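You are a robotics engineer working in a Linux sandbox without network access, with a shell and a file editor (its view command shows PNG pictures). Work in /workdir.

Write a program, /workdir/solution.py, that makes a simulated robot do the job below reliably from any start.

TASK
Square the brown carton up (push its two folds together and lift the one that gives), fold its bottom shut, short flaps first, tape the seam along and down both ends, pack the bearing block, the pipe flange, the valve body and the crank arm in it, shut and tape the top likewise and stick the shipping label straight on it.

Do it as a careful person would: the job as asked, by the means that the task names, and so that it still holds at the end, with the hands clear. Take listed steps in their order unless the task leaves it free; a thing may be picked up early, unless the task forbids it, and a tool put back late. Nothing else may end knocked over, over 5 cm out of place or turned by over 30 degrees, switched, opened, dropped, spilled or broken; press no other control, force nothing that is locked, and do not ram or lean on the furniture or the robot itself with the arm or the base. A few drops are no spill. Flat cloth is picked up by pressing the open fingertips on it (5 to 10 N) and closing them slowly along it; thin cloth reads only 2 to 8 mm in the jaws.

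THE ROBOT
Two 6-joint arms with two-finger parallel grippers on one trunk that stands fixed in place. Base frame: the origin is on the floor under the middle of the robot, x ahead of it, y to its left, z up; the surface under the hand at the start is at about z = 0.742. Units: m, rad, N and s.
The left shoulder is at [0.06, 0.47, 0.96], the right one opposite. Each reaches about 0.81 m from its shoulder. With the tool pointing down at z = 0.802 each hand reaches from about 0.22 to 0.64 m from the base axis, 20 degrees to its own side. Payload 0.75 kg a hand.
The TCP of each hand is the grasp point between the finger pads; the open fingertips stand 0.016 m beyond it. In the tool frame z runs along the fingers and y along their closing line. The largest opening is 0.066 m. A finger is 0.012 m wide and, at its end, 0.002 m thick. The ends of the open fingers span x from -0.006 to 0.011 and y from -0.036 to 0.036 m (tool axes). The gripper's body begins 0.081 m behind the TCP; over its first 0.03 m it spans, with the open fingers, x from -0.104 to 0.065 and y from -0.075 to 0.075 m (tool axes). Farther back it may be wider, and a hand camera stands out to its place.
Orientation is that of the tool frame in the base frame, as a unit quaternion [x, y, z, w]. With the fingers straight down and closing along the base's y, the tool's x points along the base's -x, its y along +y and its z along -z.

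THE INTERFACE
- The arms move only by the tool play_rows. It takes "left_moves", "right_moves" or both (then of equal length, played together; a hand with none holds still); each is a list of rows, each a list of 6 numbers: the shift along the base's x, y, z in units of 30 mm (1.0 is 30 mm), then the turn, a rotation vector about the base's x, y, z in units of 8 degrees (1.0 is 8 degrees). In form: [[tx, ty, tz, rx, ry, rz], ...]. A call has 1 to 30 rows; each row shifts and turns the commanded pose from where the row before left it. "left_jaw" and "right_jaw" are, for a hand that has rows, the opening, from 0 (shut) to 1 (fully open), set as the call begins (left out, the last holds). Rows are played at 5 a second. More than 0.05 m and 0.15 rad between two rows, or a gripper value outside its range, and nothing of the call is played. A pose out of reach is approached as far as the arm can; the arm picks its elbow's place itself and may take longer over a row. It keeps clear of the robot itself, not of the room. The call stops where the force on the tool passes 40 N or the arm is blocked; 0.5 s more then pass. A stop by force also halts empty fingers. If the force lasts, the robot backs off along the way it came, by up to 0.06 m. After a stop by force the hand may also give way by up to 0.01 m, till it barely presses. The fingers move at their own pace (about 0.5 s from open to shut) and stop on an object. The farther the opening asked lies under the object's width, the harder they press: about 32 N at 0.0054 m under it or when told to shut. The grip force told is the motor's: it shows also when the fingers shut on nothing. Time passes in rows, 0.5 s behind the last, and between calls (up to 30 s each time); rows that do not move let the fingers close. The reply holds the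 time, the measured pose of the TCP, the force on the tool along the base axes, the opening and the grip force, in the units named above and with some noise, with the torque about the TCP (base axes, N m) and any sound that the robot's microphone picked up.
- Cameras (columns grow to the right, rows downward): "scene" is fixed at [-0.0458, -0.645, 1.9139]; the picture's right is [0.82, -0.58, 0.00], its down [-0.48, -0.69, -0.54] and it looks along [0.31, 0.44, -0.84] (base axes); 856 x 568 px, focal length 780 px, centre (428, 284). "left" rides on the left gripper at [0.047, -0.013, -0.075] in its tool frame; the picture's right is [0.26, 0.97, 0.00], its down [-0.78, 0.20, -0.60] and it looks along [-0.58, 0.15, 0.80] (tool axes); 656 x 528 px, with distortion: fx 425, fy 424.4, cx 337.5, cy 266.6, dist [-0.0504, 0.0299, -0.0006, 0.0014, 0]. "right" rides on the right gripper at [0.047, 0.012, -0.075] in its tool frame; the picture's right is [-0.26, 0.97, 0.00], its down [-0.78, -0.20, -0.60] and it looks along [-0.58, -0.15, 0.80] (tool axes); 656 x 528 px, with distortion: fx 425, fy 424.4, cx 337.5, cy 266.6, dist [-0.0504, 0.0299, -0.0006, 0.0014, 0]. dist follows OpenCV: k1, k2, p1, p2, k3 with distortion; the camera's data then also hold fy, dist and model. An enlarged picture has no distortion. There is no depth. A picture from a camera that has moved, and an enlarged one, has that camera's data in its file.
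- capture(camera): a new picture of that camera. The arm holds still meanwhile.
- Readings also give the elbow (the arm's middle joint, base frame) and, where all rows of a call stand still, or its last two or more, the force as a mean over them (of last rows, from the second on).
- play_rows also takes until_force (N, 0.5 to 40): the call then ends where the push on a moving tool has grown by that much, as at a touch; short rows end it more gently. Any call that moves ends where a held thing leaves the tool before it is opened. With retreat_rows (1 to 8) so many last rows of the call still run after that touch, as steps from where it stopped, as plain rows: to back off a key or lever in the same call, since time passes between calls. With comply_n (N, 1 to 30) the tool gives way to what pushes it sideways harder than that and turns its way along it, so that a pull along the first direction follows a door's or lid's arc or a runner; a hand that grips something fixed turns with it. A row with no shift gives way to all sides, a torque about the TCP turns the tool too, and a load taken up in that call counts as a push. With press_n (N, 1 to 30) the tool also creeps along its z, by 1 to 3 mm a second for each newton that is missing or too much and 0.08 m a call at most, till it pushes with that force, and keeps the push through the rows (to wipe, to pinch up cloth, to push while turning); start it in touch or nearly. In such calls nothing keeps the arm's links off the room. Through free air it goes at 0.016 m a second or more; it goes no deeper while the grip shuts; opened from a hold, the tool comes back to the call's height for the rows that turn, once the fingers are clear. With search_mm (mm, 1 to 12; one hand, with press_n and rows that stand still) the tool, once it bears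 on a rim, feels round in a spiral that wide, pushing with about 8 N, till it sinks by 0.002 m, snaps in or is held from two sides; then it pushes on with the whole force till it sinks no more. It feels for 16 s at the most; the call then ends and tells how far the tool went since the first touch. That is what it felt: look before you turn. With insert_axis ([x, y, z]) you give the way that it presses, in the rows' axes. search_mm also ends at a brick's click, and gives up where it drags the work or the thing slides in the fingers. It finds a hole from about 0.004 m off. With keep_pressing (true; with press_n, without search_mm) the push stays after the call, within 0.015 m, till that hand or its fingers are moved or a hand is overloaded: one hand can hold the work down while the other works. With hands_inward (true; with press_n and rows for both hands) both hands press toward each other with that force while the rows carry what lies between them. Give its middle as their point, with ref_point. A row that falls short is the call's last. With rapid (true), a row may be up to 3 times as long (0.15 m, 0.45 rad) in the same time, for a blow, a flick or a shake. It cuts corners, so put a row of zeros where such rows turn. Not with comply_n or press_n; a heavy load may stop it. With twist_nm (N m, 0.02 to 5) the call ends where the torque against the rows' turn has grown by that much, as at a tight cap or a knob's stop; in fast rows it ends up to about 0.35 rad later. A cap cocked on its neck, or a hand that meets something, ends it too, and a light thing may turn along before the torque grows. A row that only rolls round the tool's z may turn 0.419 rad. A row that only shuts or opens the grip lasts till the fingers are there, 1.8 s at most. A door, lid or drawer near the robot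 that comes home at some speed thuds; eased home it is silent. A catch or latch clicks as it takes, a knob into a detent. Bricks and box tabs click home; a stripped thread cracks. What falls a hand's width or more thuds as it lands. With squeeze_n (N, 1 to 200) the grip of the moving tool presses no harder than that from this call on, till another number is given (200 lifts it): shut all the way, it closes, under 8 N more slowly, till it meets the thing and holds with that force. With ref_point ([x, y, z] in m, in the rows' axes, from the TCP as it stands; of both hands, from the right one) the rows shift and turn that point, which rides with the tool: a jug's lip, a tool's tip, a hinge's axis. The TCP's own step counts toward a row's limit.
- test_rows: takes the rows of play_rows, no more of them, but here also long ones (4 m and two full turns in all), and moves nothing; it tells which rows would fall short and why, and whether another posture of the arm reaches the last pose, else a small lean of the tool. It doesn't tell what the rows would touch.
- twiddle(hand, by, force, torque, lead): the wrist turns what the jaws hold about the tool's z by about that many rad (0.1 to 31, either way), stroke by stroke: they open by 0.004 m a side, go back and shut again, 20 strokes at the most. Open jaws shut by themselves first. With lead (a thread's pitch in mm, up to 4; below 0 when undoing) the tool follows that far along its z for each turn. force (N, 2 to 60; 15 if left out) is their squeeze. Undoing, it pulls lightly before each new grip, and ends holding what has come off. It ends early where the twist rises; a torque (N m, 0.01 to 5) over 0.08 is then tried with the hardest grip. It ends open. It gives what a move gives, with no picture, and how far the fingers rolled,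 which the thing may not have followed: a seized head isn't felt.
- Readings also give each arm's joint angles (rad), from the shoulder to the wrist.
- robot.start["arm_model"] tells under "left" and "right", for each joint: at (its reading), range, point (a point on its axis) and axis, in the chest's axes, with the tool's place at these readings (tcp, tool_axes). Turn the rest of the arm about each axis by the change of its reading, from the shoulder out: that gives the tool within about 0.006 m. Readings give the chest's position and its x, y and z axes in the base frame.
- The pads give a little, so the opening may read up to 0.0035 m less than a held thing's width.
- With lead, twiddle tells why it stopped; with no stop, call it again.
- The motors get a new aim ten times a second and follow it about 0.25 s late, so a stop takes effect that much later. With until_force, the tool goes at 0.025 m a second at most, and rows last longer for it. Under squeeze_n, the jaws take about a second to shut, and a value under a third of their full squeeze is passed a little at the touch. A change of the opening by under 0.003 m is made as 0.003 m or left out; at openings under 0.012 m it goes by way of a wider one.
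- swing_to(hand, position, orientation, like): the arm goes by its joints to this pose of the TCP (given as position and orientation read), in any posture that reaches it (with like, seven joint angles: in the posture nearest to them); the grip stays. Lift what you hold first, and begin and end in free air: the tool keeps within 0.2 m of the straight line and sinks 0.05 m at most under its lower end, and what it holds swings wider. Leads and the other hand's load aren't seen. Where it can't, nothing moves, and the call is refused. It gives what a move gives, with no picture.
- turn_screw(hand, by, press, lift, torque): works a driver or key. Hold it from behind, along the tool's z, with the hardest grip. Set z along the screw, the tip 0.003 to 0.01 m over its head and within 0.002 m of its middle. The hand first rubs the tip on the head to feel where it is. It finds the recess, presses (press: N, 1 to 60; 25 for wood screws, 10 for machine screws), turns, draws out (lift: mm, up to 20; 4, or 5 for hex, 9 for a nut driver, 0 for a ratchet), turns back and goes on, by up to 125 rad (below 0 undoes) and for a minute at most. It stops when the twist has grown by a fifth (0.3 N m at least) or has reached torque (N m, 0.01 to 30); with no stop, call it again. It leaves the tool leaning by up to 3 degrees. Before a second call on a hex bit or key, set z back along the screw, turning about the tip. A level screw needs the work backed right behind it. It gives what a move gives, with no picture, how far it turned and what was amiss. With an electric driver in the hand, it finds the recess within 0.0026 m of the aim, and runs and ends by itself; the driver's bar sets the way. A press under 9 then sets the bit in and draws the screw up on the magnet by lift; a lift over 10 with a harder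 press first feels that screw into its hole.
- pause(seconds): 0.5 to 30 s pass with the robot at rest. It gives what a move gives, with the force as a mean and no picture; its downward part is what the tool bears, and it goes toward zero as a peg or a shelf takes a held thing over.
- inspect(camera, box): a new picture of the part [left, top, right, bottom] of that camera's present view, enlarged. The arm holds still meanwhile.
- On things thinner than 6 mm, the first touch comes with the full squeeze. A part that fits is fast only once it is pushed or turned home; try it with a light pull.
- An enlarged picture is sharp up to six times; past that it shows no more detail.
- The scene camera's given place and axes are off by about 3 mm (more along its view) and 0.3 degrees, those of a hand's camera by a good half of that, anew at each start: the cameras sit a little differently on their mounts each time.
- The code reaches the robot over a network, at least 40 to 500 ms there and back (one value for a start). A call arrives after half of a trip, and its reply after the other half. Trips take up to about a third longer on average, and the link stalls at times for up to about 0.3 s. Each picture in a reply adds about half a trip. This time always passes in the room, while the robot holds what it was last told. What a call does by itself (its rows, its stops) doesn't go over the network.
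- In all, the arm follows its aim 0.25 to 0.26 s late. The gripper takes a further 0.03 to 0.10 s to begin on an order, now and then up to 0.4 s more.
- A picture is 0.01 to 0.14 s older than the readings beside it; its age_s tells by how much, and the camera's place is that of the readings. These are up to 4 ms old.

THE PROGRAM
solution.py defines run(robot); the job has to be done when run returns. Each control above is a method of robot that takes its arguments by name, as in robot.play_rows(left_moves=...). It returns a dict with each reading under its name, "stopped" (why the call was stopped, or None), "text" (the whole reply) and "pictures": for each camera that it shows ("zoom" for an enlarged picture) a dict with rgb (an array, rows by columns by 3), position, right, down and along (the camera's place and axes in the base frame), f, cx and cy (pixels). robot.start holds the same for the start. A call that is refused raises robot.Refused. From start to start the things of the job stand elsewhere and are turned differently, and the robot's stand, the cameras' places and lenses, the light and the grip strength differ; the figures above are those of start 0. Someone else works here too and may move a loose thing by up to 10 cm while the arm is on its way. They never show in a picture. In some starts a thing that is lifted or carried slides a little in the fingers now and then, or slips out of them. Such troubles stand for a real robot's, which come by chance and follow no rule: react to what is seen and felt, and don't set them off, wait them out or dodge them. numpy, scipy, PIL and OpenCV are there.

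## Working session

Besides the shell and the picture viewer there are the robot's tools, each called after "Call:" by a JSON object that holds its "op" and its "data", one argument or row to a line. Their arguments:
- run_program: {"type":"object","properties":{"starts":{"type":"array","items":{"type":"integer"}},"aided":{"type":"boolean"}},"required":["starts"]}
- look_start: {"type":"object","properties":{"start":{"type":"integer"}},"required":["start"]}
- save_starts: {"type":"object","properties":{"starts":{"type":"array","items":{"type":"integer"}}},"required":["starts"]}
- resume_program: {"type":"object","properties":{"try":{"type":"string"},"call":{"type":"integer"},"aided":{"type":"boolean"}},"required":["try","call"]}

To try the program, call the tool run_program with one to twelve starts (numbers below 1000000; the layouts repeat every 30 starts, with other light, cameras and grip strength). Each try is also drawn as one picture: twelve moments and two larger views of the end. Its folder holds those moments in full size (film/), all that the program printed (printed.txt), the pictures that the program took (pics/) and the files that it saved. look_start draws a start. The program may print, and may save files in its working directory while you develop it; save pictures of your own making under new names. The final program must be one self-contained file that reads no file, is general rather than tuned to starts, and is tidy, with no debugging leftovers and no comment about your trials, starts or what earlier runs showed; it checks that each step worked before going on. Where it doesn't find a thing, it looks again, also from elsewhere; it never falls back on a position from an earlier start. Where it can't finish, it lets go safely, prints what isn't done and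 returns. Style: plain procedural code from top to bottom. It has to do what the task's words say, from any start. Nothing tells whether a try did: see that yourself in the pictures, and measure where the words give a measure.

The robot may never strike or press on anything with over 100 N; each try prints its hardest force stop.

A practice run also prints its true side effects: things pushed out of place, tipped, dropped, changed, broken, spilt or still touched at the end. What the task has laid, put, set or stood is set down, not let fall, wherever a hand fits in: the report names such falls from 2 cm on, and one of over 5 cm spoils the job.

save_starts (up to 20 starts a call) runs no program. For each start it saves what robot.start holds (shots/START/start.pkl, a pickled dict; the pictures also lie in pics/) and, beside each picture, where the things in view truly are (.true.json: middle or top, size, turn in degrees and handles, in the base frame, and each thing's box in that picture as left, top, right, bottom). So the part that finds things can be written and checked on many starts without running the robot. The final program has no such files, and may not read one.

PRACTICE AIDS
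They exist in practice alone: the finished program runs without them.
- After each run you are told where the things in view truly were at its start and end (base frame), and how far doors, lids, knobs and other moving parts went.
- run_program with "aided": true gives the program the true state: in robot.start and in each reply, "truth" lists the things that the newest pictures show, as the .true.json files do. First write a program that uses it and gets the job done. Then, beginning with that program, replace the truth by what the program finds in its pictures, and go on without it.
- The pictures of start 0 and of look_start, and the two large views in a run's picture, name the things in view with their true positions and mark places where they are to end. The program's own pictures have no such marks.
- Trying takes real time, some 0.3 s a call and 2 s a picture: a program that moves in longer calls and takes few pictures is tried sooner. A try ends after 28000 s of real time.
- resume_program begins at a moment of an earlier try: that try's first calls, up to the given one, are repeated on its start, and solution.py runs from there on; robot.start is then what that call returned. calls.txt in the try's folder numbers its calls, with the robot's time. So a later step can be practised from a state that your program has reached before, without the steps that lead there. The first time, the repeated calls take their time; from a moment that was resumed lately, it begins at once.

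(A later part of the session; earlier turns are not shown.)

```bash
cd /workdir; wc -l src/*.py; ls runs | tail -5
```

```text
   275 src/carton.py
    96 src/dev.py
    44 src/dev0.py
   182 src/flaps.py
   126 src/geom.py
   249 src/gun.py
   143 src/label.py
    11 src/main.py
   386 src/motion.py
   116 src/parts.py
   235 src/square.py
   103 src/survey.py
   152 src/things.py
   312 src/vision.py
  2430 total
077_start8
078_start8
079_start8
080_start8
081_start8
```

```bash
cd /workdir; cat src/geom.py src/vision.py src/motion.py
```

```text
import numpy as np
import cv2
from scipy.spatial.transform import Rotation

HANDS = ("left", "right")
SIDE = {"left": 1.0, "right": -1.0}
EX, EY, EZ = np.eye(3)
DEG = np.pi / 180
TABLE_Z = 0.740
MAT_Z = 0.742


def vec(*a):
    return np.array(a, float)


def unit(v):
    return np.asarray(v, float) / max(np.linalg.norm(v), 1e-12)


def rot(v):
    return cv2.Rodrigues(np.asarray(v, float).reshape(3, 1))[0]


def rotvec(R):
    return Rotation.from_matrix(R).as_rotvec()


def wrap(a):
    return (a + np.pi) % (2 * np.pi) - np.pi


def pose(p=(0, 0, 0), R=None):
    T = np.eye(4)
    T[:3, 3] = p
    if R is not None:
        T[:3, :3] = R
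    return T


def inv(T):
    return pose(-T[:3, :3].T @ T[:3, 3], T[:3, :3].T)


def at(T, p):
    return np.asarray(p, float) @ T[:3, :3].T + T[:3, 3]


def shifted(T, d):
    return pose(T[:3, 3] + d, T[:3, :3])


def turned(T, v, about):
    R = rot(v)
    return pose(about + R @ (T[:3, 3] - about), R @ T[:3, :3])


def blend(A, B, s):
    return pose(A[:3, 3] + s * (B[:3, 3] - A[:3, 3]), rot(s * rotvec(B[:3, :3] @ A[:3, :3].T)) @ A[:3, :3])


def gap(A, B):
    return np.linalg.norm(A[:3, 3] - B[:3, 3]), np.linalg.norm(rotvec(B[:3, :3] @ A[:3, :3].T))


def axes(z, y):
    """Tool axes with the fingers along z and their closing line as near to y as can be."""
    z = unit(z)
    x = unit(np.cross(y, z))
    return np.column_stack([x, np.cross(z, x), z])


# ---------------------------------------------------------------- arm model

UPPER_ARM, FOREARM, HAND_LENGTH, ELBOW_OFFSET = 0.3058, 0.300, 0.1997, 0.1959
JOINT_LOW = vec(-3.054, -1.815, 0.035, -3.054, -1.833, -3.054)
JOINT_HIGH = vec(3.054, 1.222, 3.107, 3.054, 2.199, 3.054)


def shoulder(hand):
    return vec(0.06, 0.47 * SIDE[hand], 0.96)


def ry(a):
    c, s = np.cos(a), np.sin(a)
    return np.array([[c, 0, s], [0, 1, 0], [-s, 0, c]])


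def rz(a):
    c, s = np.cos(a), np.sin(a)
    return np.array([[c, -s, 0], [s, c, 0], [0, 0, 1]])


def arm_chain(hand, q):
    """Tool pose, and a point and the axis of each joint, for six joint angles."""
    s = -SIDE[hand]
    R0 = rz(s * q[0])
    base = shoulder(hand)
    elbow = base + R0 @ ry(q[1] + ELBOW_OFFSET)[:, 2] * UPPER_ARM
    R2 = R0 @ ry(q[1] + q[2])
    wrist = elbow + R2[:, 2] * FOREARM
    R3 = R2 @ rz(s * q[3])
    R5 = R3 @ ry(q[4]) @ rz(s * q[5])
    points = np.array([base, base, elbow, wrist, wrist, wrist])
    dirs = np.array([s * EZ, R0[:, 1], R0[:, 1], s * R2[:, 2], R3[:, 1], s * R5[:, 2]])
    return pose(wrist + R5[:, 2] * HAND_LENGTH, R5), points, dirs


def arm_solutions(hand, T):
    """The elbow-up joint angles for a tool pose, wrist bent down first; none where it is out of reach."""
    s = -SIDE[hand]
    w = T[:3, 3] - T[:3, 2] * HAND_LENGTH - shoulder(hand)
    r, d = np.hypot(w[0], w[1]), np.linalg.norm(w)
    if d >= UPPER_ARM + FOREARM or d < 0.05:
        return []
    bend = np.arccos((d * d - UPPER_ARM ** 2 - FOREARM ** 2) / (2 * UPPER_ARM * FOREARM))
    upper = np.arctan2(r, w[2]) - np.arctan2(FOREARM * np.sin(bend), UPPER_ARM + FOREARM * np.cos(bend))
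    yaw = np.arctan2(w[1], w[0])
    M = (rz(yaw) @ ry(upper + bend)).T @ T[:3, :3]
    a, b, c = np.arctan2(M[1, 2], M[0, 2]), np.arccos(np.clip(M[2, 2], -1, 1)), np.arctan2(M[2, 1], -M[2, 0])
    first = [s * yaw, upper - ELBOW_OFFSET, bend + ELBOW_OFFSET]
    return [vec(*first, s * a, b, s * c)]


def reach(hand, T):
    return np.linalg.norm(T[:3, 3] - T[:3, 2] * HAND_LENGTH - shoulder(hand))
from geom import *

# ---------------------------------------------------------------- pictures

# The calibration: shift and turn of the scene camera, then for each arm six joint offsets and its camera's shift and turn.
ERRORS_AT = {"left": 6, "right": 18}
ARM_SPREAD = np.concatenate([vec(0.8, 0.5, 0.6, 2.5, 2.0, 2.5) * DEG, np.full(3, 0.002), np.full(3, 0.2 * DEG)])
ERRORS_SPREAD = np.concatenate([np.full(3, 0.004), np.full(3, 0.3 * DEG), ARM_SPREAD, ARM_SPREAD])
BOX_CORNERS = np.array([[i, j, k] for i in (0, 1) for j in (0, 1) for k in (0, 1)], float)
BOX_EDGES = [(a, a + b) for a in range(8) for b in (1, 2, 4) if not a & b]


def block(low, high):
    return np.asarray(low, float) + BOX_CORNERS * (np.asarray(high, float) - low)


def make_view(S, camera, picture, reply):
    """A picture without distortion, with its camera's true pose and a mask of what the robot hides."""
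    rgb = picture["rgb"]
    f, cx, cy = float(picture["f"]), float(picture["cx"]), float(picture["cy"])
    if "dist" in picture:
        K = np.array([[f, 0, cx], [0, picture["fy"], cy], [0, 0, 1]])
        rgb = cv2.undistort(rgb, K, np.asarray(picture["dist"], float), None,
                            np.array([[f, 0, cx], [0, f, cy], [0, 0, 1]]))
    u, _, vt = np.linalg.svd(np.column_stack([picture["right"], picture["down"], picture["along"]]))
    soft = cv2.GaussianBlur(rgb.astype(np.float32), (0, 0), 0.7)
    log = np.log(soft + 6)
    view = {"camera": camera, "rgb": rgb, "soft": soft, "f": f, "c": vec(cx, cy), "read": pose(picture["position"], u @ vt),
            "red": log[..., 0] - log[..., 1], "blue": log[..., 2] - log[..., 1], "light": log[..., 1],
            "jitter": np.repeat([0.0005, 0.0008] if camera == "scene" else [0.001, 0.004], 3)}
    if camera != "scene":
        view["joints"] = read_joints(reply, camera)
    view["T"] = camera_pose(view, S["errors"])[0]
    hidden = np.zeros(rgb.shape[:2], np.uint8)
    for hand in HANDS:
        k = ERRORS_AT[hand]
        solids = robot_solids(hand, read_joints(reply, hand) + S["errors"][k:k + 6], reply[hand + "_grip_width"])
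        for solid in solids[:2] if hand == camera else solids:
            paint(hidden, view, solid)
    view["hidden"] = cv2.dilate(hidden, np.ones((9, 9), np.uint8))
    return view


def read_joints(reply, hand):
    return np.delete(np.array(reply[hand + "_joint angles"], float), 2)


def project(view, points, T=None):
    T = view["T"] if T is None else T
    q = (np.asarray(points, float) - T[:3, 3]) @ T[:3, :3]
    return q[..., :2] / np.maximum(q[..., 2:], 0.005) * view["f"] + view["c"]


def back_project(view, pixels, z):
    rays = np.concatenate([(np.asarray(pixels, float) - view["c"]) / view["f"], np.ones(np.shape(pixels)[:-1] + (1,))], -1)
    rays = rays @ view["T"][:3, :3].T
    return view["T"][:3, 3] + rays * ((z - view["T"][2, 3]) / rays[..., 2:])


def paint(mask, view, points, T=None, value=1):
    """Fill the outline of a convex solid, cut off just in front of the camera."""
    T = view["T"] if T is None else T
    depth = (points - T[:3, 3]) @ T[:3, 2] - 0.012
    if depth.max() <= 0:
        return
    if depth.min() < 0:
        a, b, da, db = points[depth > 0], points[depth <= 0], depth[depth > 0], depth[depth <= 0]
        share = (da[:, None] / (da[:, None] - db[None]))[..., None]
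        points = np.vstack([a, (a[:, None] + share * (b[None] - a[:, None])).reshape(-1, 3)])
    uv = np.clip(project(view, points, T), -30000, 30000)
    cv2.fillConvexPoly(mask, cv2.convexHull(np.round(uv * 8).astype(np.int32)), value, cv2.LINE_8, 3)


def sample(image, uv):
    uv = np.asarray(uv, np.float32)
    flat = uv.reshape(-1, 1, 2)
    parts = [cv2.remap(image, flat[i:i + 30000], None, cv2.INTER_LINEAR, borderMode=cv2.BORDER_REPLICATE)
             for i in range(0, len(flat), 30000)]
    return np.concatenate(parts).reshape(uv.shape[:-1] + image.shape[2:])


def ramp(x, low, high):
    return np.clip((x - low) / (high - low), 0, 1).astype(np.float32)


def colour(view, name):
    if name not in view:
        r, b = view["red"], view["blue"]
        if name == "card":
            view[name] = ramp(r - b, 0.18, 0.42) * ramp(r, 0.0, 0.1)
        elif name == "not bench":
            view[name] = ramp(r, -0.32, -0.12)
        elif name == "pale":
            view[name] = np.log(view["soft"].min(2) + 6)
    return view[name]


def finger_solids(width):
    solids = []
    for s in (1, -1):
        tip = block((-0.002, -0.001, 0.017), (0.011, 0.004, 0.017))[::2]
        root = block((-0.020, -0.001, -0.060), (0.028, 0.028, -0.060))[::2]
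        solids.append((np.vstack([tip, root]) + vec(0, width / 2, 0)) * vec(1, s, 1))
    return solids


def outline_samples(view, T, solids, spacing):
    """Points on the outline of a set of blocks: corner numbers, the share between them and the outward normal."""
    h, w = view["hidden"].shape
    mask = np.zeros((h, w), np.uint8)
    for solid in solids:
        paint(mask, view, solid, T)
    corners = solids.reshape(-1, 3)
    ahead = (corners - T[:3, 3]) @ T[:3, 2] > 0.02
    uv = project(view, corners, T)
    found = []
    for k in range(len(solids)):
        own = uv[8 * k:8 * k + 8]
        for a, b in BOX_EDGES:
            d = own[b] - own[a]
            length = np.hypot(*d)
            if length < spacing or not (ahead[8 * k + a] and ahead[8 * k + b]):
                continue
            n = vec(d[1], -d[0]) / length
            off = ((own - own[a]) @ n)[ahead[8 * k:8 * k + 8]]
            if off.max() > 1e-3:
                if off.min() < -1e-3:
                    continue
                n = -n
            count = min(int(length / spacing), 200)
            share = (np.arange(count) + 0.5) / count
            found.append(np.column_stack([np.full(count, 8 * k + a), np.full(count, 8 * k + b), share, np.tile(n, (count, 1))]))
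    if not found:
        return np.zeros((0, 5))
    s = np.vstack(found)
    p = project(view, edge_points(corners, s), T)
    keep = (p[:, 0] > 4) & (p[:, 0] < w - 5) & (p[:, 1] > 4) & (p[:, 1] < h - 5)
    s, p = s[keep], p[keep]
    keep = np.ones(len(s), bool)
    for step in (1.8, 3.5):
        q = np.round(p + step * s[:, 3:]).astype(int)
        keep &= mask[q[:, 1], q[:, 0]] == 0
    q = np.round(p).astype(int)
    return s[keep & (view["hidden"][q[:, 1], q[:, 0]] == 0)]


def line_samples(view, T, lines, spacing):
    """The same for lines that run anticlockwise round a face that is turned to the camera."""
    h, w = view["hidden"].shape
    d = np.diff(project(view, lines, T), axis=1)[:, 0]
    length = np.hypot(*d.T) + 1e-9
    counts = np.clip(np.round(length / spacing), 1, 100).astype(int)
    k = np.repeat(np.arange(len(lines)), counts)
    share = np.concatenate([(np.arange(count) + 0.5) / count for count in counts])
    s = np.column_stack([2 * k, 2 * k + 1, share, -d[k, 1] / length[k], d[k, 0] / length[k]])
    p = project(view, edge_points(lines.reshape(-1, 3), s), T)
    keep = (p[:, 0] > 4) & (p[:, 0] < w - 5) & (p[:, 1] > 4) & (p[:, 1] < h - 5)
    q = np.round(p[keep]).astype(int)
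    return s[keep][view["hidden"][q[:, 1], q[:, 0]] == 0]


def edge_points(corners, s):
    a, b = corners[s[:, 0].astype(int)], corners[s[:, 1].astype(int)]
    return a + s[:, 2:3] * (b - a)


def find_edges(view, name, p, n, span):
    """Along each normal, the offset of the nearest clear step from the colour to anything else, and its strength."""
    steps = np.arange(-int(span) - 3, int(span) + 3.01, 1.0)
    line = p[:, None] + steps[None, :, None] * n[:, None]
    score = sample(colour(view, name), line)
    hidden = sample(view["hidden"].astype(np.float32), line)
    fall = (score[:, :-6] + score[:, 1:-5] + score[:, 2:-4] - score[:, 4:-2] - score[:, 5:-1] - score[:, 6:]) / 3
    fall *= (hidden[:, :-6] + hidden[:, 6:]) < 0.01
    best = np.argmax(fall * (1 - 0.35 * np.abs(steps[3:-3]) / span), 1)
    strength = fall[np.arange(len(p)), best]
    offset = steps[3:-3][best]
    fine = np.arange(-3, 3.01, 0.5)
    rgb = sample(view["soft"], p[:, None] + (offset[:, None] + fine)[..., None] * n[:, None])
    slope = np.linalg.norm(rgb[:, 2:] - rgb[:, :-2], axis=2) ** 3 + 1e-6
    return offset + (slope @ fine[1:-1]) / slope.sum(1), strength


def camera_pose(view, errors):
    """Where the camera truly is, and how each calibration number shifts and turns it."""
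    J = np.zeros((6, len(errors)))
    if view["camera"] == "scene":
        J[:, :6] = np.eye(6)
        T = view["read"]
        return pose(T[:3, 3] + errors[:3], rot(errors[3:6]) @ T[:3, :3]), J
    hand, k = view["camera"], ERRORS_AT[view["camera"]]
    tool, points, dirs = arm_chain(hand, view["joints"] + errors[k:k + 6])
    mount = inv(arm_chain(hand, view["joints"])[0]) @ view["read"]
    T = tool @ pose(mount[:3, 3] + errors[k + 6:k + 9], rot(errors[k + 9:k + 12]) @ mount[:3, :3])
    J[:3, k:k + 6] = np.cross(dirs, T[:3, 3] - points).T
    J[3:, k:k + 6] = dirs.T
    J[:3, k + 6:k + 9] = J[3:, k + 9:k + 12] = tool[:3, :3]
    return T, J


def fit_outlines(S, model, start, sigma, views, spans=(24, 14, 8, 5, 4), spacing=6, learn=False):
    """Fit the numbers of a model to the outlines seen in the views; model(x) is a list of (colour, blocks or lines).

    Returns the numbers, their spread and, for each view, the count of outline points and of those that agree
    with the picture. With learn, the calibration is fitted along with the model and kept."""
    start, sigma = np.asarray(start, float), np.asarray(sigma, float)
    n, m = len(start), len(S["errors"]) if learn else 0
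    centre = np.concatenate([start, S["errors"][:m], np.zeros(6 * len(views))])
    prior = np.diag(np.concatenate([sigma, np.ones(m)] + [v["jitter"] for v in views]) ** -2.0)
    prior[n:n + m, n:n + m] = np.linalg.inv(S["errors cov"])[:m, :m]
    z, H, counts = centre.copy(), prior, np.zeros((len(views), 2), int)
    for span in spans:
        groups = model(z[:n])
        nudged = [model(z[:n] + 1e-3 * sigma * e) for e in np.eye(n)]
        rows, misses, trusts, owners = [], [], [], []
        for i, view in enumerate(views):
            T, chain = camera_pose(view, z[n:n + m] if learn else S["errors"])
            own = slice(n + m + 6 * i, n + m + 6 * i + 6)
            T = view["T"] = pose(T[:3, 3] + z[own][:3], rot(z[own][3:]) @ T[:3, :3])
            for g, (name, solids) in enumerate(groups):
                s = (line_samples if solids.shape[1] == 2 else outline_samples)(view, T, solids, spacing)
                if not len(s):
                    continue
                X = edge_points(solids.reshape(-1, 3), s)
                p, normal = project(view, X), s[:, 3:]
                offset, strength = find_edges(view, name, p, normal, span * max(1.0, view["f"] / 1100))
                depth = (X - T[:3, 3]) @ T[:3, 2]
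                slope = np.column_stack([normal * view["f"], -np.sum(normal * (p - view["c"]), 1)]) / depth[:, None] @ T[:3, :3].T
                J = np.zeros((len(s), len(z)))
                for k in range(n):
                    J[:, k] = np.sum(slope * (edge_points(nudged[k][g][1].reshape(-1, 3), s) - X), 1) / (1e-3 * sigma[k])
                J[:, own] = -np.hstack([slope, np.cross(X - T[:3, 3], slope)])
                J[:, n:n + m] = J[:, own] @ chain[:, :m]
                coarse = max(1.0, view["f"] / 1100)
                rows.append(J / coarse)
                misses.append(-offset / coarse)
                trusts.append(ramp(strength, 0.2, 0.5))
                owners.append(np.full(len(s), i))
< truncated lines 365-515 >
...utions(hand, poses[0]):
        qs = [first]
        for T in poses[1:]:
            qs.append(joints_for(hand, T, qs[-1]))
        qs = np.array(qs)
        room = np.minimum(qs - JOINT_LOW, JOINT_HIGH - qs).min(0) / (vec(20, 12, 20, 35, 20, 35) * DEG)
        straight = np.abs(qs[:, 4]).min() / (25 * DEG)
        best = max(best, (min(margin, room.min(), straight) - 0.01 * np.abs(qs[:, [3, 5]]).mean(), first), key=lambda b: b[0])
    return best


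def blend_push(S, hand, share):
    return S["pushing"][hand] + share * (S["push"][hand] - S["pushing"][hand])


def orders_for(S, hand, path):
    """The poses to command so that the tool truly follows the path: each soft joint is led by its friction and by what it bears."""
    q, heading, bias, orders = S["joints"][hand], S["heading"][hand], S["bias"][hand], []
    middle, weight = S["load"][hand]
    for T in path:
        q, before = joints_for(hand, T, q), q
        heading = np.clip(heading + (q - before) / (0.25 * STICKING), -1, 1)
        model, points, dirs = arm_chain(hand, q)
        torques = np.cross(dirs, at(T, S["point"][hand]) - points) @ blend_push(S, hand, (len(orders) + 1) / len(path))
        for place, newton, joints in ((points[2], ELBOW_WEIGHT, 2), (points[3], WRIST_WEIGHT, 3), (at(T, -0.1 * EZ), HAND_WEIGHT, 6), (at(T, middle), weight, 6)):
            torques[:joints] += newton * np.cross(dirs, place - points)[:joints, 2]
        led = q - offsets(S, hand) + torques / STIFFNESS + STICKING * vec(1, (1 + abs(torques[1])) / 4, 1, 1, 1, 1) * heading
        order = arm_chain(hand, led)[0] @ inv(model) @ T
        orders.append((pose(order[:3, 3] + bias[:3], order[:3, :3] @ rot(bias[3:])), q, heading))
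    return orders


def follow(S, left=None, right=None, jaws=None, **options):
    """Play paths of true tool poses, one pose to a row. Returns why they were cut short, or None."""
    paths = {hand: list(path) for hand, path in zip(HANDS, (left, right)) if path is not None}
    count = max(len(path) for path in paths.values())
    paths = {hand: path + path[-1:] * (count - len(path)) for hand, path in paths.items()}
    done = 0
    while done < count:
        orders = {hand: orders_for(S, hand, path[done:done + 30]) for hand, path in paths.items()}
        rows, used = {hand: [] for hand in paths}, 0
        for k in range(min(30, count - done)):
            gaps = [gap(S["order"][hand], orders[hand][k][0]) for hand in paths]
            parts = min(30, max(1, *(int(np.ceil(max(d / 0.048, a / 0.145))) for d, a in gaps)))
            if len(rows[next(iter(paths))]) + parts > 30:
                break
            for hand in paths:
                A, (B, S["joints"][hand], S["heading"][hand]) = S["order"][hand], orders[hand][k]
                row = np.concatenate([(B[:3, 3] - A[:3, 3]) / 0.03, rotvec(B[:3, :3] @ A[:3, :3].T) / (8 * DEG)]) / parts
                rows[hand] += [row.tolist()] * parts
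                S["order"][hand], S["aim"][hand] = B, paths[hand][done + k]
            used += 1
        call = dict(options)
        for hand in paths:
            call[hand + "_moves"] = rows[hand]
            if jaws and hand in jaws and done == 0:
                call[hand + "_jaw"] = float(np.clip(jaws[hand] / JAW, 0, 1))
        S["reply"] = S["robot"].play_rows(**call)
        done += used
        S["pushing"].update({hand: S["push"][hand] for hand in paths})
        for hand in paths:
            measured = read_joints(S["reply"], hand) + offsets(S, hand)
            if np.abs(measured - S["joints"][hand]).max() > 1.0:
                note("posture differs", hand, measured / DEG, S["joints"][hand] / DEG)
                S["joints"][hand] = joints_for(hand, S["aim"][hand], measured)
        if S["reply"]["stopped"]:
            note("stopped", S["reply"]["stopped"][:70], [(hand, tip(S, hand), lag(S, hand)[:3] * 1000, read_joints(S["reply"], hand) / DEG, S["reply"][hand + "_contact_force"]) for hand in paths])
            for hand in HANDS:
                resume_from_here(S, hand)
            return S["reply"]["stopped"]
    return None


def move(S, left=None, right=None, step=0.035, turn=0.14, **options):
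    """Straight lines through one pose or a list of poses for each hand; lists are walked side by side."""
    goals = {hand: [g] if isinstance(g, np.ndarray) else list(g) for hand, g in zip(HANDS, (left, right)) if g is not None}
    paths, last = {hand: [] for hand in goals}, dict(S["aim"])
    for k in range(max(len(g) for g in goals.values())):
        ahead = {hand: g[min(k, len(g) - 1)] for hand, g in goals.items()}
        count = max(1, *(int(np.ceil(max(np.divide(gap(last[hand], T), (step, turn))) - 1e-6)) for hand, T in ahead.items()))
        for hand, T in ahead.items():
            paths[hand] += [blend(last[hand], T, (i + 1) / count) for i in range(count)]
            last[hand] = T
    return follow(S, **paths, **options)


def hull(T):
    return at(T, HAND_HULL)


def hand_solids(opening):
    """The two fingers, then the rest of the hand, in the tool's frame."""
    finger = np.where(BOX_CORNERS[:, 2:] > 0, block((-0.002, 0, 0), (0.010, 0.003, 0.016)), block((-0.032, 0, -0.045), (0.028, 0.024, 0)))
    side = [finger + (0, opening / 2, 0), block((-0.032, opening / 2, -0.081), (0.028, opening / 2 + 0.028, -0.045))]
    return np.array([part * vec(1, s, 1) for part in side for s in (1, -1)] + [
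        block((-0.040, -0.076, -0.111), (0.035, 0.076, -0.079)), block((0.030, -0.030, -0.095), (0.066, 0.030, -0.062)),
        block((-0.112, -0.030, -0.137), (-0.040, 0.030, -0.086)), block((-0.036, -0.036, -0.230), (0.036, 0.036, -0.111))])


def clearance(ours, theirs):
    """The least distance between two sets of blocks, a little short if anything; negative where they overlap."""
    edges = np.vstack([(s[:, [1, 2, 4]] - s[:, :1]).reshape(-1, 3) for s in (ours, theirs)])
    edges /= np.linalg.norm(edges, axis=1, keepdims=True) * np.where(edges @ (0.9, 0.3, 0.1) < 0, -1, 1)[:, None]
    edges = edges[np.unique(np.round(edges, 1) @ (441, 21, 1), return_index=True)[1]]
    i, j = np.triu_indices(len(edges), 1)
    ways = np.vstack([edges, np.cross(edges[i], edges[j]), edges[i] + edges[j], edges[i] - edges[j]])
    ways /= np.maximum(np.linalg.norm(ways, axis=1, keepdims=True), 1e-9)
    a, b = ours @ ways.T, theirs @ ways.T
    return np.maximum(a.min(1)[:, None] - b.max(1)[None], b.min(1)[None] - a.max(1)[:, None]).max(2).min()


def best_of(options, *ratings):
    """The option whose worst rating is the best, and that rating; the cheaper ratings come first, ties go to the earlier option."""
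    best = (None, -np.inf)
    for option in options:
        score = 1.0
        for rating in ratings:
            score = min(score, rating(option))
            if score <= best[1]:
                break
        else:
            best = (option, score)
            if score >= 0.95:
                break
    return best


def climb(starts, spread, *ratings, rounds=260):
    """Improve the worst rating of the best few starts by random steps; returns the best numbers and their rating."""
    random, spread = np.random.default_rng(0), np.asarray(spread, float)

    def rate(x, beaten=-np.inf):
        scores = []
        for rating in ratings:
            scores += np.minimum(np.atleast_1d(rating(x)), 1.5).tolist()
            if min(scores) <= beaten:
                break
        return -0.1 * np.logaddexp.reduce(-10 * np.array(scores))

    best = (-np.inf, None)
    for score, x in sorted(((rate(x), x) for x in starts), key=lambda found: -found[0])[:4]:
        for k in range(rounds):
            if score > 1.0:
                return x, score
            other = x + spread * random.normal(size=len(x)) * (random.random(len(x)) < 0.5) * (1 - 0.8 * k / rounds)
            score, x = max((score, x), (rate(other, score), other), key=lambda found: found[0])
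        best = max(best, (score, x), key=lambda found: found[0])
        if score > 0.7:
            break
    return best[1], best[0]


def free_path(S, hand, T, floor):
    """From the aim to T: the wrist goes straight, or over a hump to keep the hand above the floor, and its joints turn evenly."""
    q0, q = S["joints"][hand], arm_solutions(hand, T)[0]
    a, b = (P[:3, 3] - HAND_LENGTH * P[:3, 2] for P in (S["aim"][hand], T))
    count = int(np.ceil(max(np.linalg.norm(b - a) / 0.035 + abs(q - q0)[3:5].sum() / 0.25, abs(q - q0)[3:].sum() / 0.13, 2)))
    first, last = hull(S["aim"][hand])[:, 2].min(), hull(T)[:, 2].min()
    path = []
    for s in np.arange(1, count) / count:
        wrist, P = a + s * (b - a), None
        for _ in range(2):
            if P is not None:
                wrist = wrist + EZ * max(0.0, min(floor, first + 0.6 * s, last + 0.6 * (1 - s)) - hull(P)[:, 2].min())
            out = wrist - shoulder(hand)
            wrist = shoulder(hand) + unit(out) * min(np.linalg.norm(out), 0.60)
            arm = arm_solutions(hand, pose(wrist + HAND_LENGTH * EZ))[0]
            P = arm_chain(hand, np.concatenate([arm[:3], (q0 + s * (q - q0))[3:]]))[0]
        path.append(P)
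    return path + [T]


def travel(S, left=None, right=None, floor=0.86, **options):
    """Through free air to the first of the poses that each hand is to take, in the posture that suits them all."""
    paths = {}
    for hand, goal in zip(HANDS, (left, right)):
        if goal is not None:
            poses = [goal] if isinstance(goal, np.ndarray) else goal
            if not arm_solutions(hand, poses[0]):
                raise Trouble("the %s hand can't reach its work" % hand)
            paths[hand] = free_path(S, hand, poses[0], floor)
    return follow(S, **paths, **options)


def go(S, hand, goal, jaw=None, **options):
    return move(S, **{hand: goal}, jaws=None if jaw is None else {hand: jaw}, **options)


def set_jaw(S, hand, opening, rows=3, **options):
    follow(S, **{hand: [S["aim"][hand]] * rows}, jaws={hand: opening}, **options)
    return width(S, hand)


def lag(S, hand):
    """How far the tool is from its aim: shift and turn."""
    A, T = S["aim"][hand], tool(S, hand)
    return np.concatenate([A[:3, 3] - T[:3, 3], rotvec(A[:3, :3] @ T[:3, :3].T)])


def settle(S, *hands, within=0.002, tries=3):
    """In free air, take out what the soft joints leave between the aim and the tool."""
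    for _ in range(tries):
        off = [hand for hand in hands if np.linalg.norm(lag(S, hand)[:3]) > within or np.linalg.norm(lag(S, hand)[3:]) > 0.03]
        if not off:
            return
        for hand in off:
            miss = joints_for(hand, tool(S, hand), S["joints"][hand]) - S["joints"][hand]
            S["heading"][hand] = np.clip(S["heading"][hand] - miss / (0.25 * STICKING) * (np.abs(miss) > 0.12 * DEG), -1, 1)
            limit = np.repeat([0.045, 0.16], 3)
            behind = np.concatenate([lag(S, hand)[:3], lag(S, hand)[3:] @ S["aim"][hand][:3, :3]])
            S["bias"][hand] = np.clip(S["bias"][hand] + 0.8 * behind, -limit, limit)
        follow(S, **{hand: [S["aim"][hand]] for hand in off})


def feel(S, hand, way, limit, step=0.002, behind=0.0035):
    """Creep along a way till the tool stays behind its aim. Returns whether it met something."""
    start, before = S["aim"][hand], lag(S, hand)[:3] @ way
    for distance in np.arange(step, limit + step / 2, step):
        if follow(S, **{hand: [shifted(start, distance * way)]}) or lag(S, hand)[:3] @ way - before > behind:
            return True
    return False


def strongest_push(S, hand, way):
    """The most that the soft joints give along a way before the arm counts as blocked."""
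    model, points, dirs = arm_chain(hand, S["joints"][hand])
    J = np.cross(dirs, model[:3, 3] - points)
    return 0.056 / np.linalg.norm(J.T @ (J @ way / STIFFNESS))


def point_lag(S, hand):
    return at(S["aim"][hand], S["point"][hand]) - at(tool(S, hand), S["point"][hand])


def missing_force(S, hand, behind=None):
    """The further push that would bring a lagging tool to its aim."""
    model, points, dirs = arm_chain(hand, S["joints"][hand])
    J = np.cross(dirs, at(model, S["point"][hand]) - points)
    return np.linalg.solve(J.T @ (J / STIFFNESS[:, None]) + 0.0015 * np.eye(3), point_lag(S, hand) if behind is None else behind)


def bear_along(S, steps, most=6.0, step=0.008):
    """Take each hand through its (pose, expected push) steps; what it lags is made up for by pushing harder, up to a limit."""
    extra = {hand: np.zeros(3) for hand in steps}
    for k in range(len(next(iter(steps.values())))):
        for hand in steps:
            S["push"][hand] = steps[hand][k][1] + extra[hand]
        if move(S, **{hand: steps[hand][k][0] for hand in steps}, step=step):
            return False
        for hand in steps:
            note("bear", hand, k, S["push"][hand], lag(S, hand)[:3] * 1000)
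            extra[hand] = extra[hand] + 0.8 * missing_force(S, hand)
            extra[hand] *= min(1.0, most / max(np.linalg.norm(extra[hand]), 1e-9))
    return True


def rest(S, seconds=0.5):
    S["reply"] = S["robot"].pause(seconds=seconds)


def look(S, camera):
    return make_view(S, camera, S["robot"].capture(camera=camera)["pictures"][camera], S["reply"])


def look_closely(S, points):
    """An enlarged picture of the scene camera round these points."""
    picture = S["scene"]
    h, w = picture["rgb"].shape[:2]
    uv = project(picture, points)
    size = min(max(np.ptp(uv[:, 0]) / w, np.ptp(uv[:, 1]) / h, 1 / 6) * vec(w, h), vec(w, h), key=lambda s: s[0])
    corner = np.clip((uv.min(0) + uv.max(0) - size) / 2, 0, vec(w, h) - size)
    box = [int(round(v)) for v in (*corner, *(corner + size))]
    return make_view(S, "scene", S["robot"].inspect(camera="scene", box=box)["pictures"]["zoom"], S["reply"])


def leaning(tilt, towards, closing):
    """Tool axes with the fingers down, leant by tilt so that they point towards a bearing, closing along another."""
    z = vec(np.sin(tilt) * np.cos(towards), np.sin(tilt) * np.sin(towards), -np.cos(tilt))
    lean = rot(unit(np.cross(-EZ, z)) * abs(tilt))
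    return lean @ axes(-EZ, vec(np.cos(closing), np.sin(closing), 0))


def eased(hand, T, limit=0.575):
    """The pose, leant about the fingertips towards the shoulder as far as the arm's reach needs."""
    for _ in range(40):
        if reach(hand, T) > limit:
            T = turned(T, unit(np.cross(T[:3, 2], at(T, TIP) - shoulder(hand))) * DEG, at(T, TIP))
    return T


def parked(hand):
    return pose((0.27, 0.40 * SIDE[hand], 1.0), axes(-EZ, EY))


def withdraw(S, *hands):
    """The hands stop pushing and back off the way their fingers point, then rise."""
    ways = {}
    for hand in hands:
        S["push"][hand], T = np.zeros(3), S["aim"][hand]
        back = shifted(T, 0.015 * EZ - 0.04 * T[:3, 2])
        ways[hand] = [T, back, eased(hand, shifted(back, EZ * np.clip(0.97 - at(back, TIP)[2], 0.0, 0.15)))]
    move(S, **ways, step=0.02)


def peek(*a, **k):
    pass


def show_fit(*a, **k):
    pass
```

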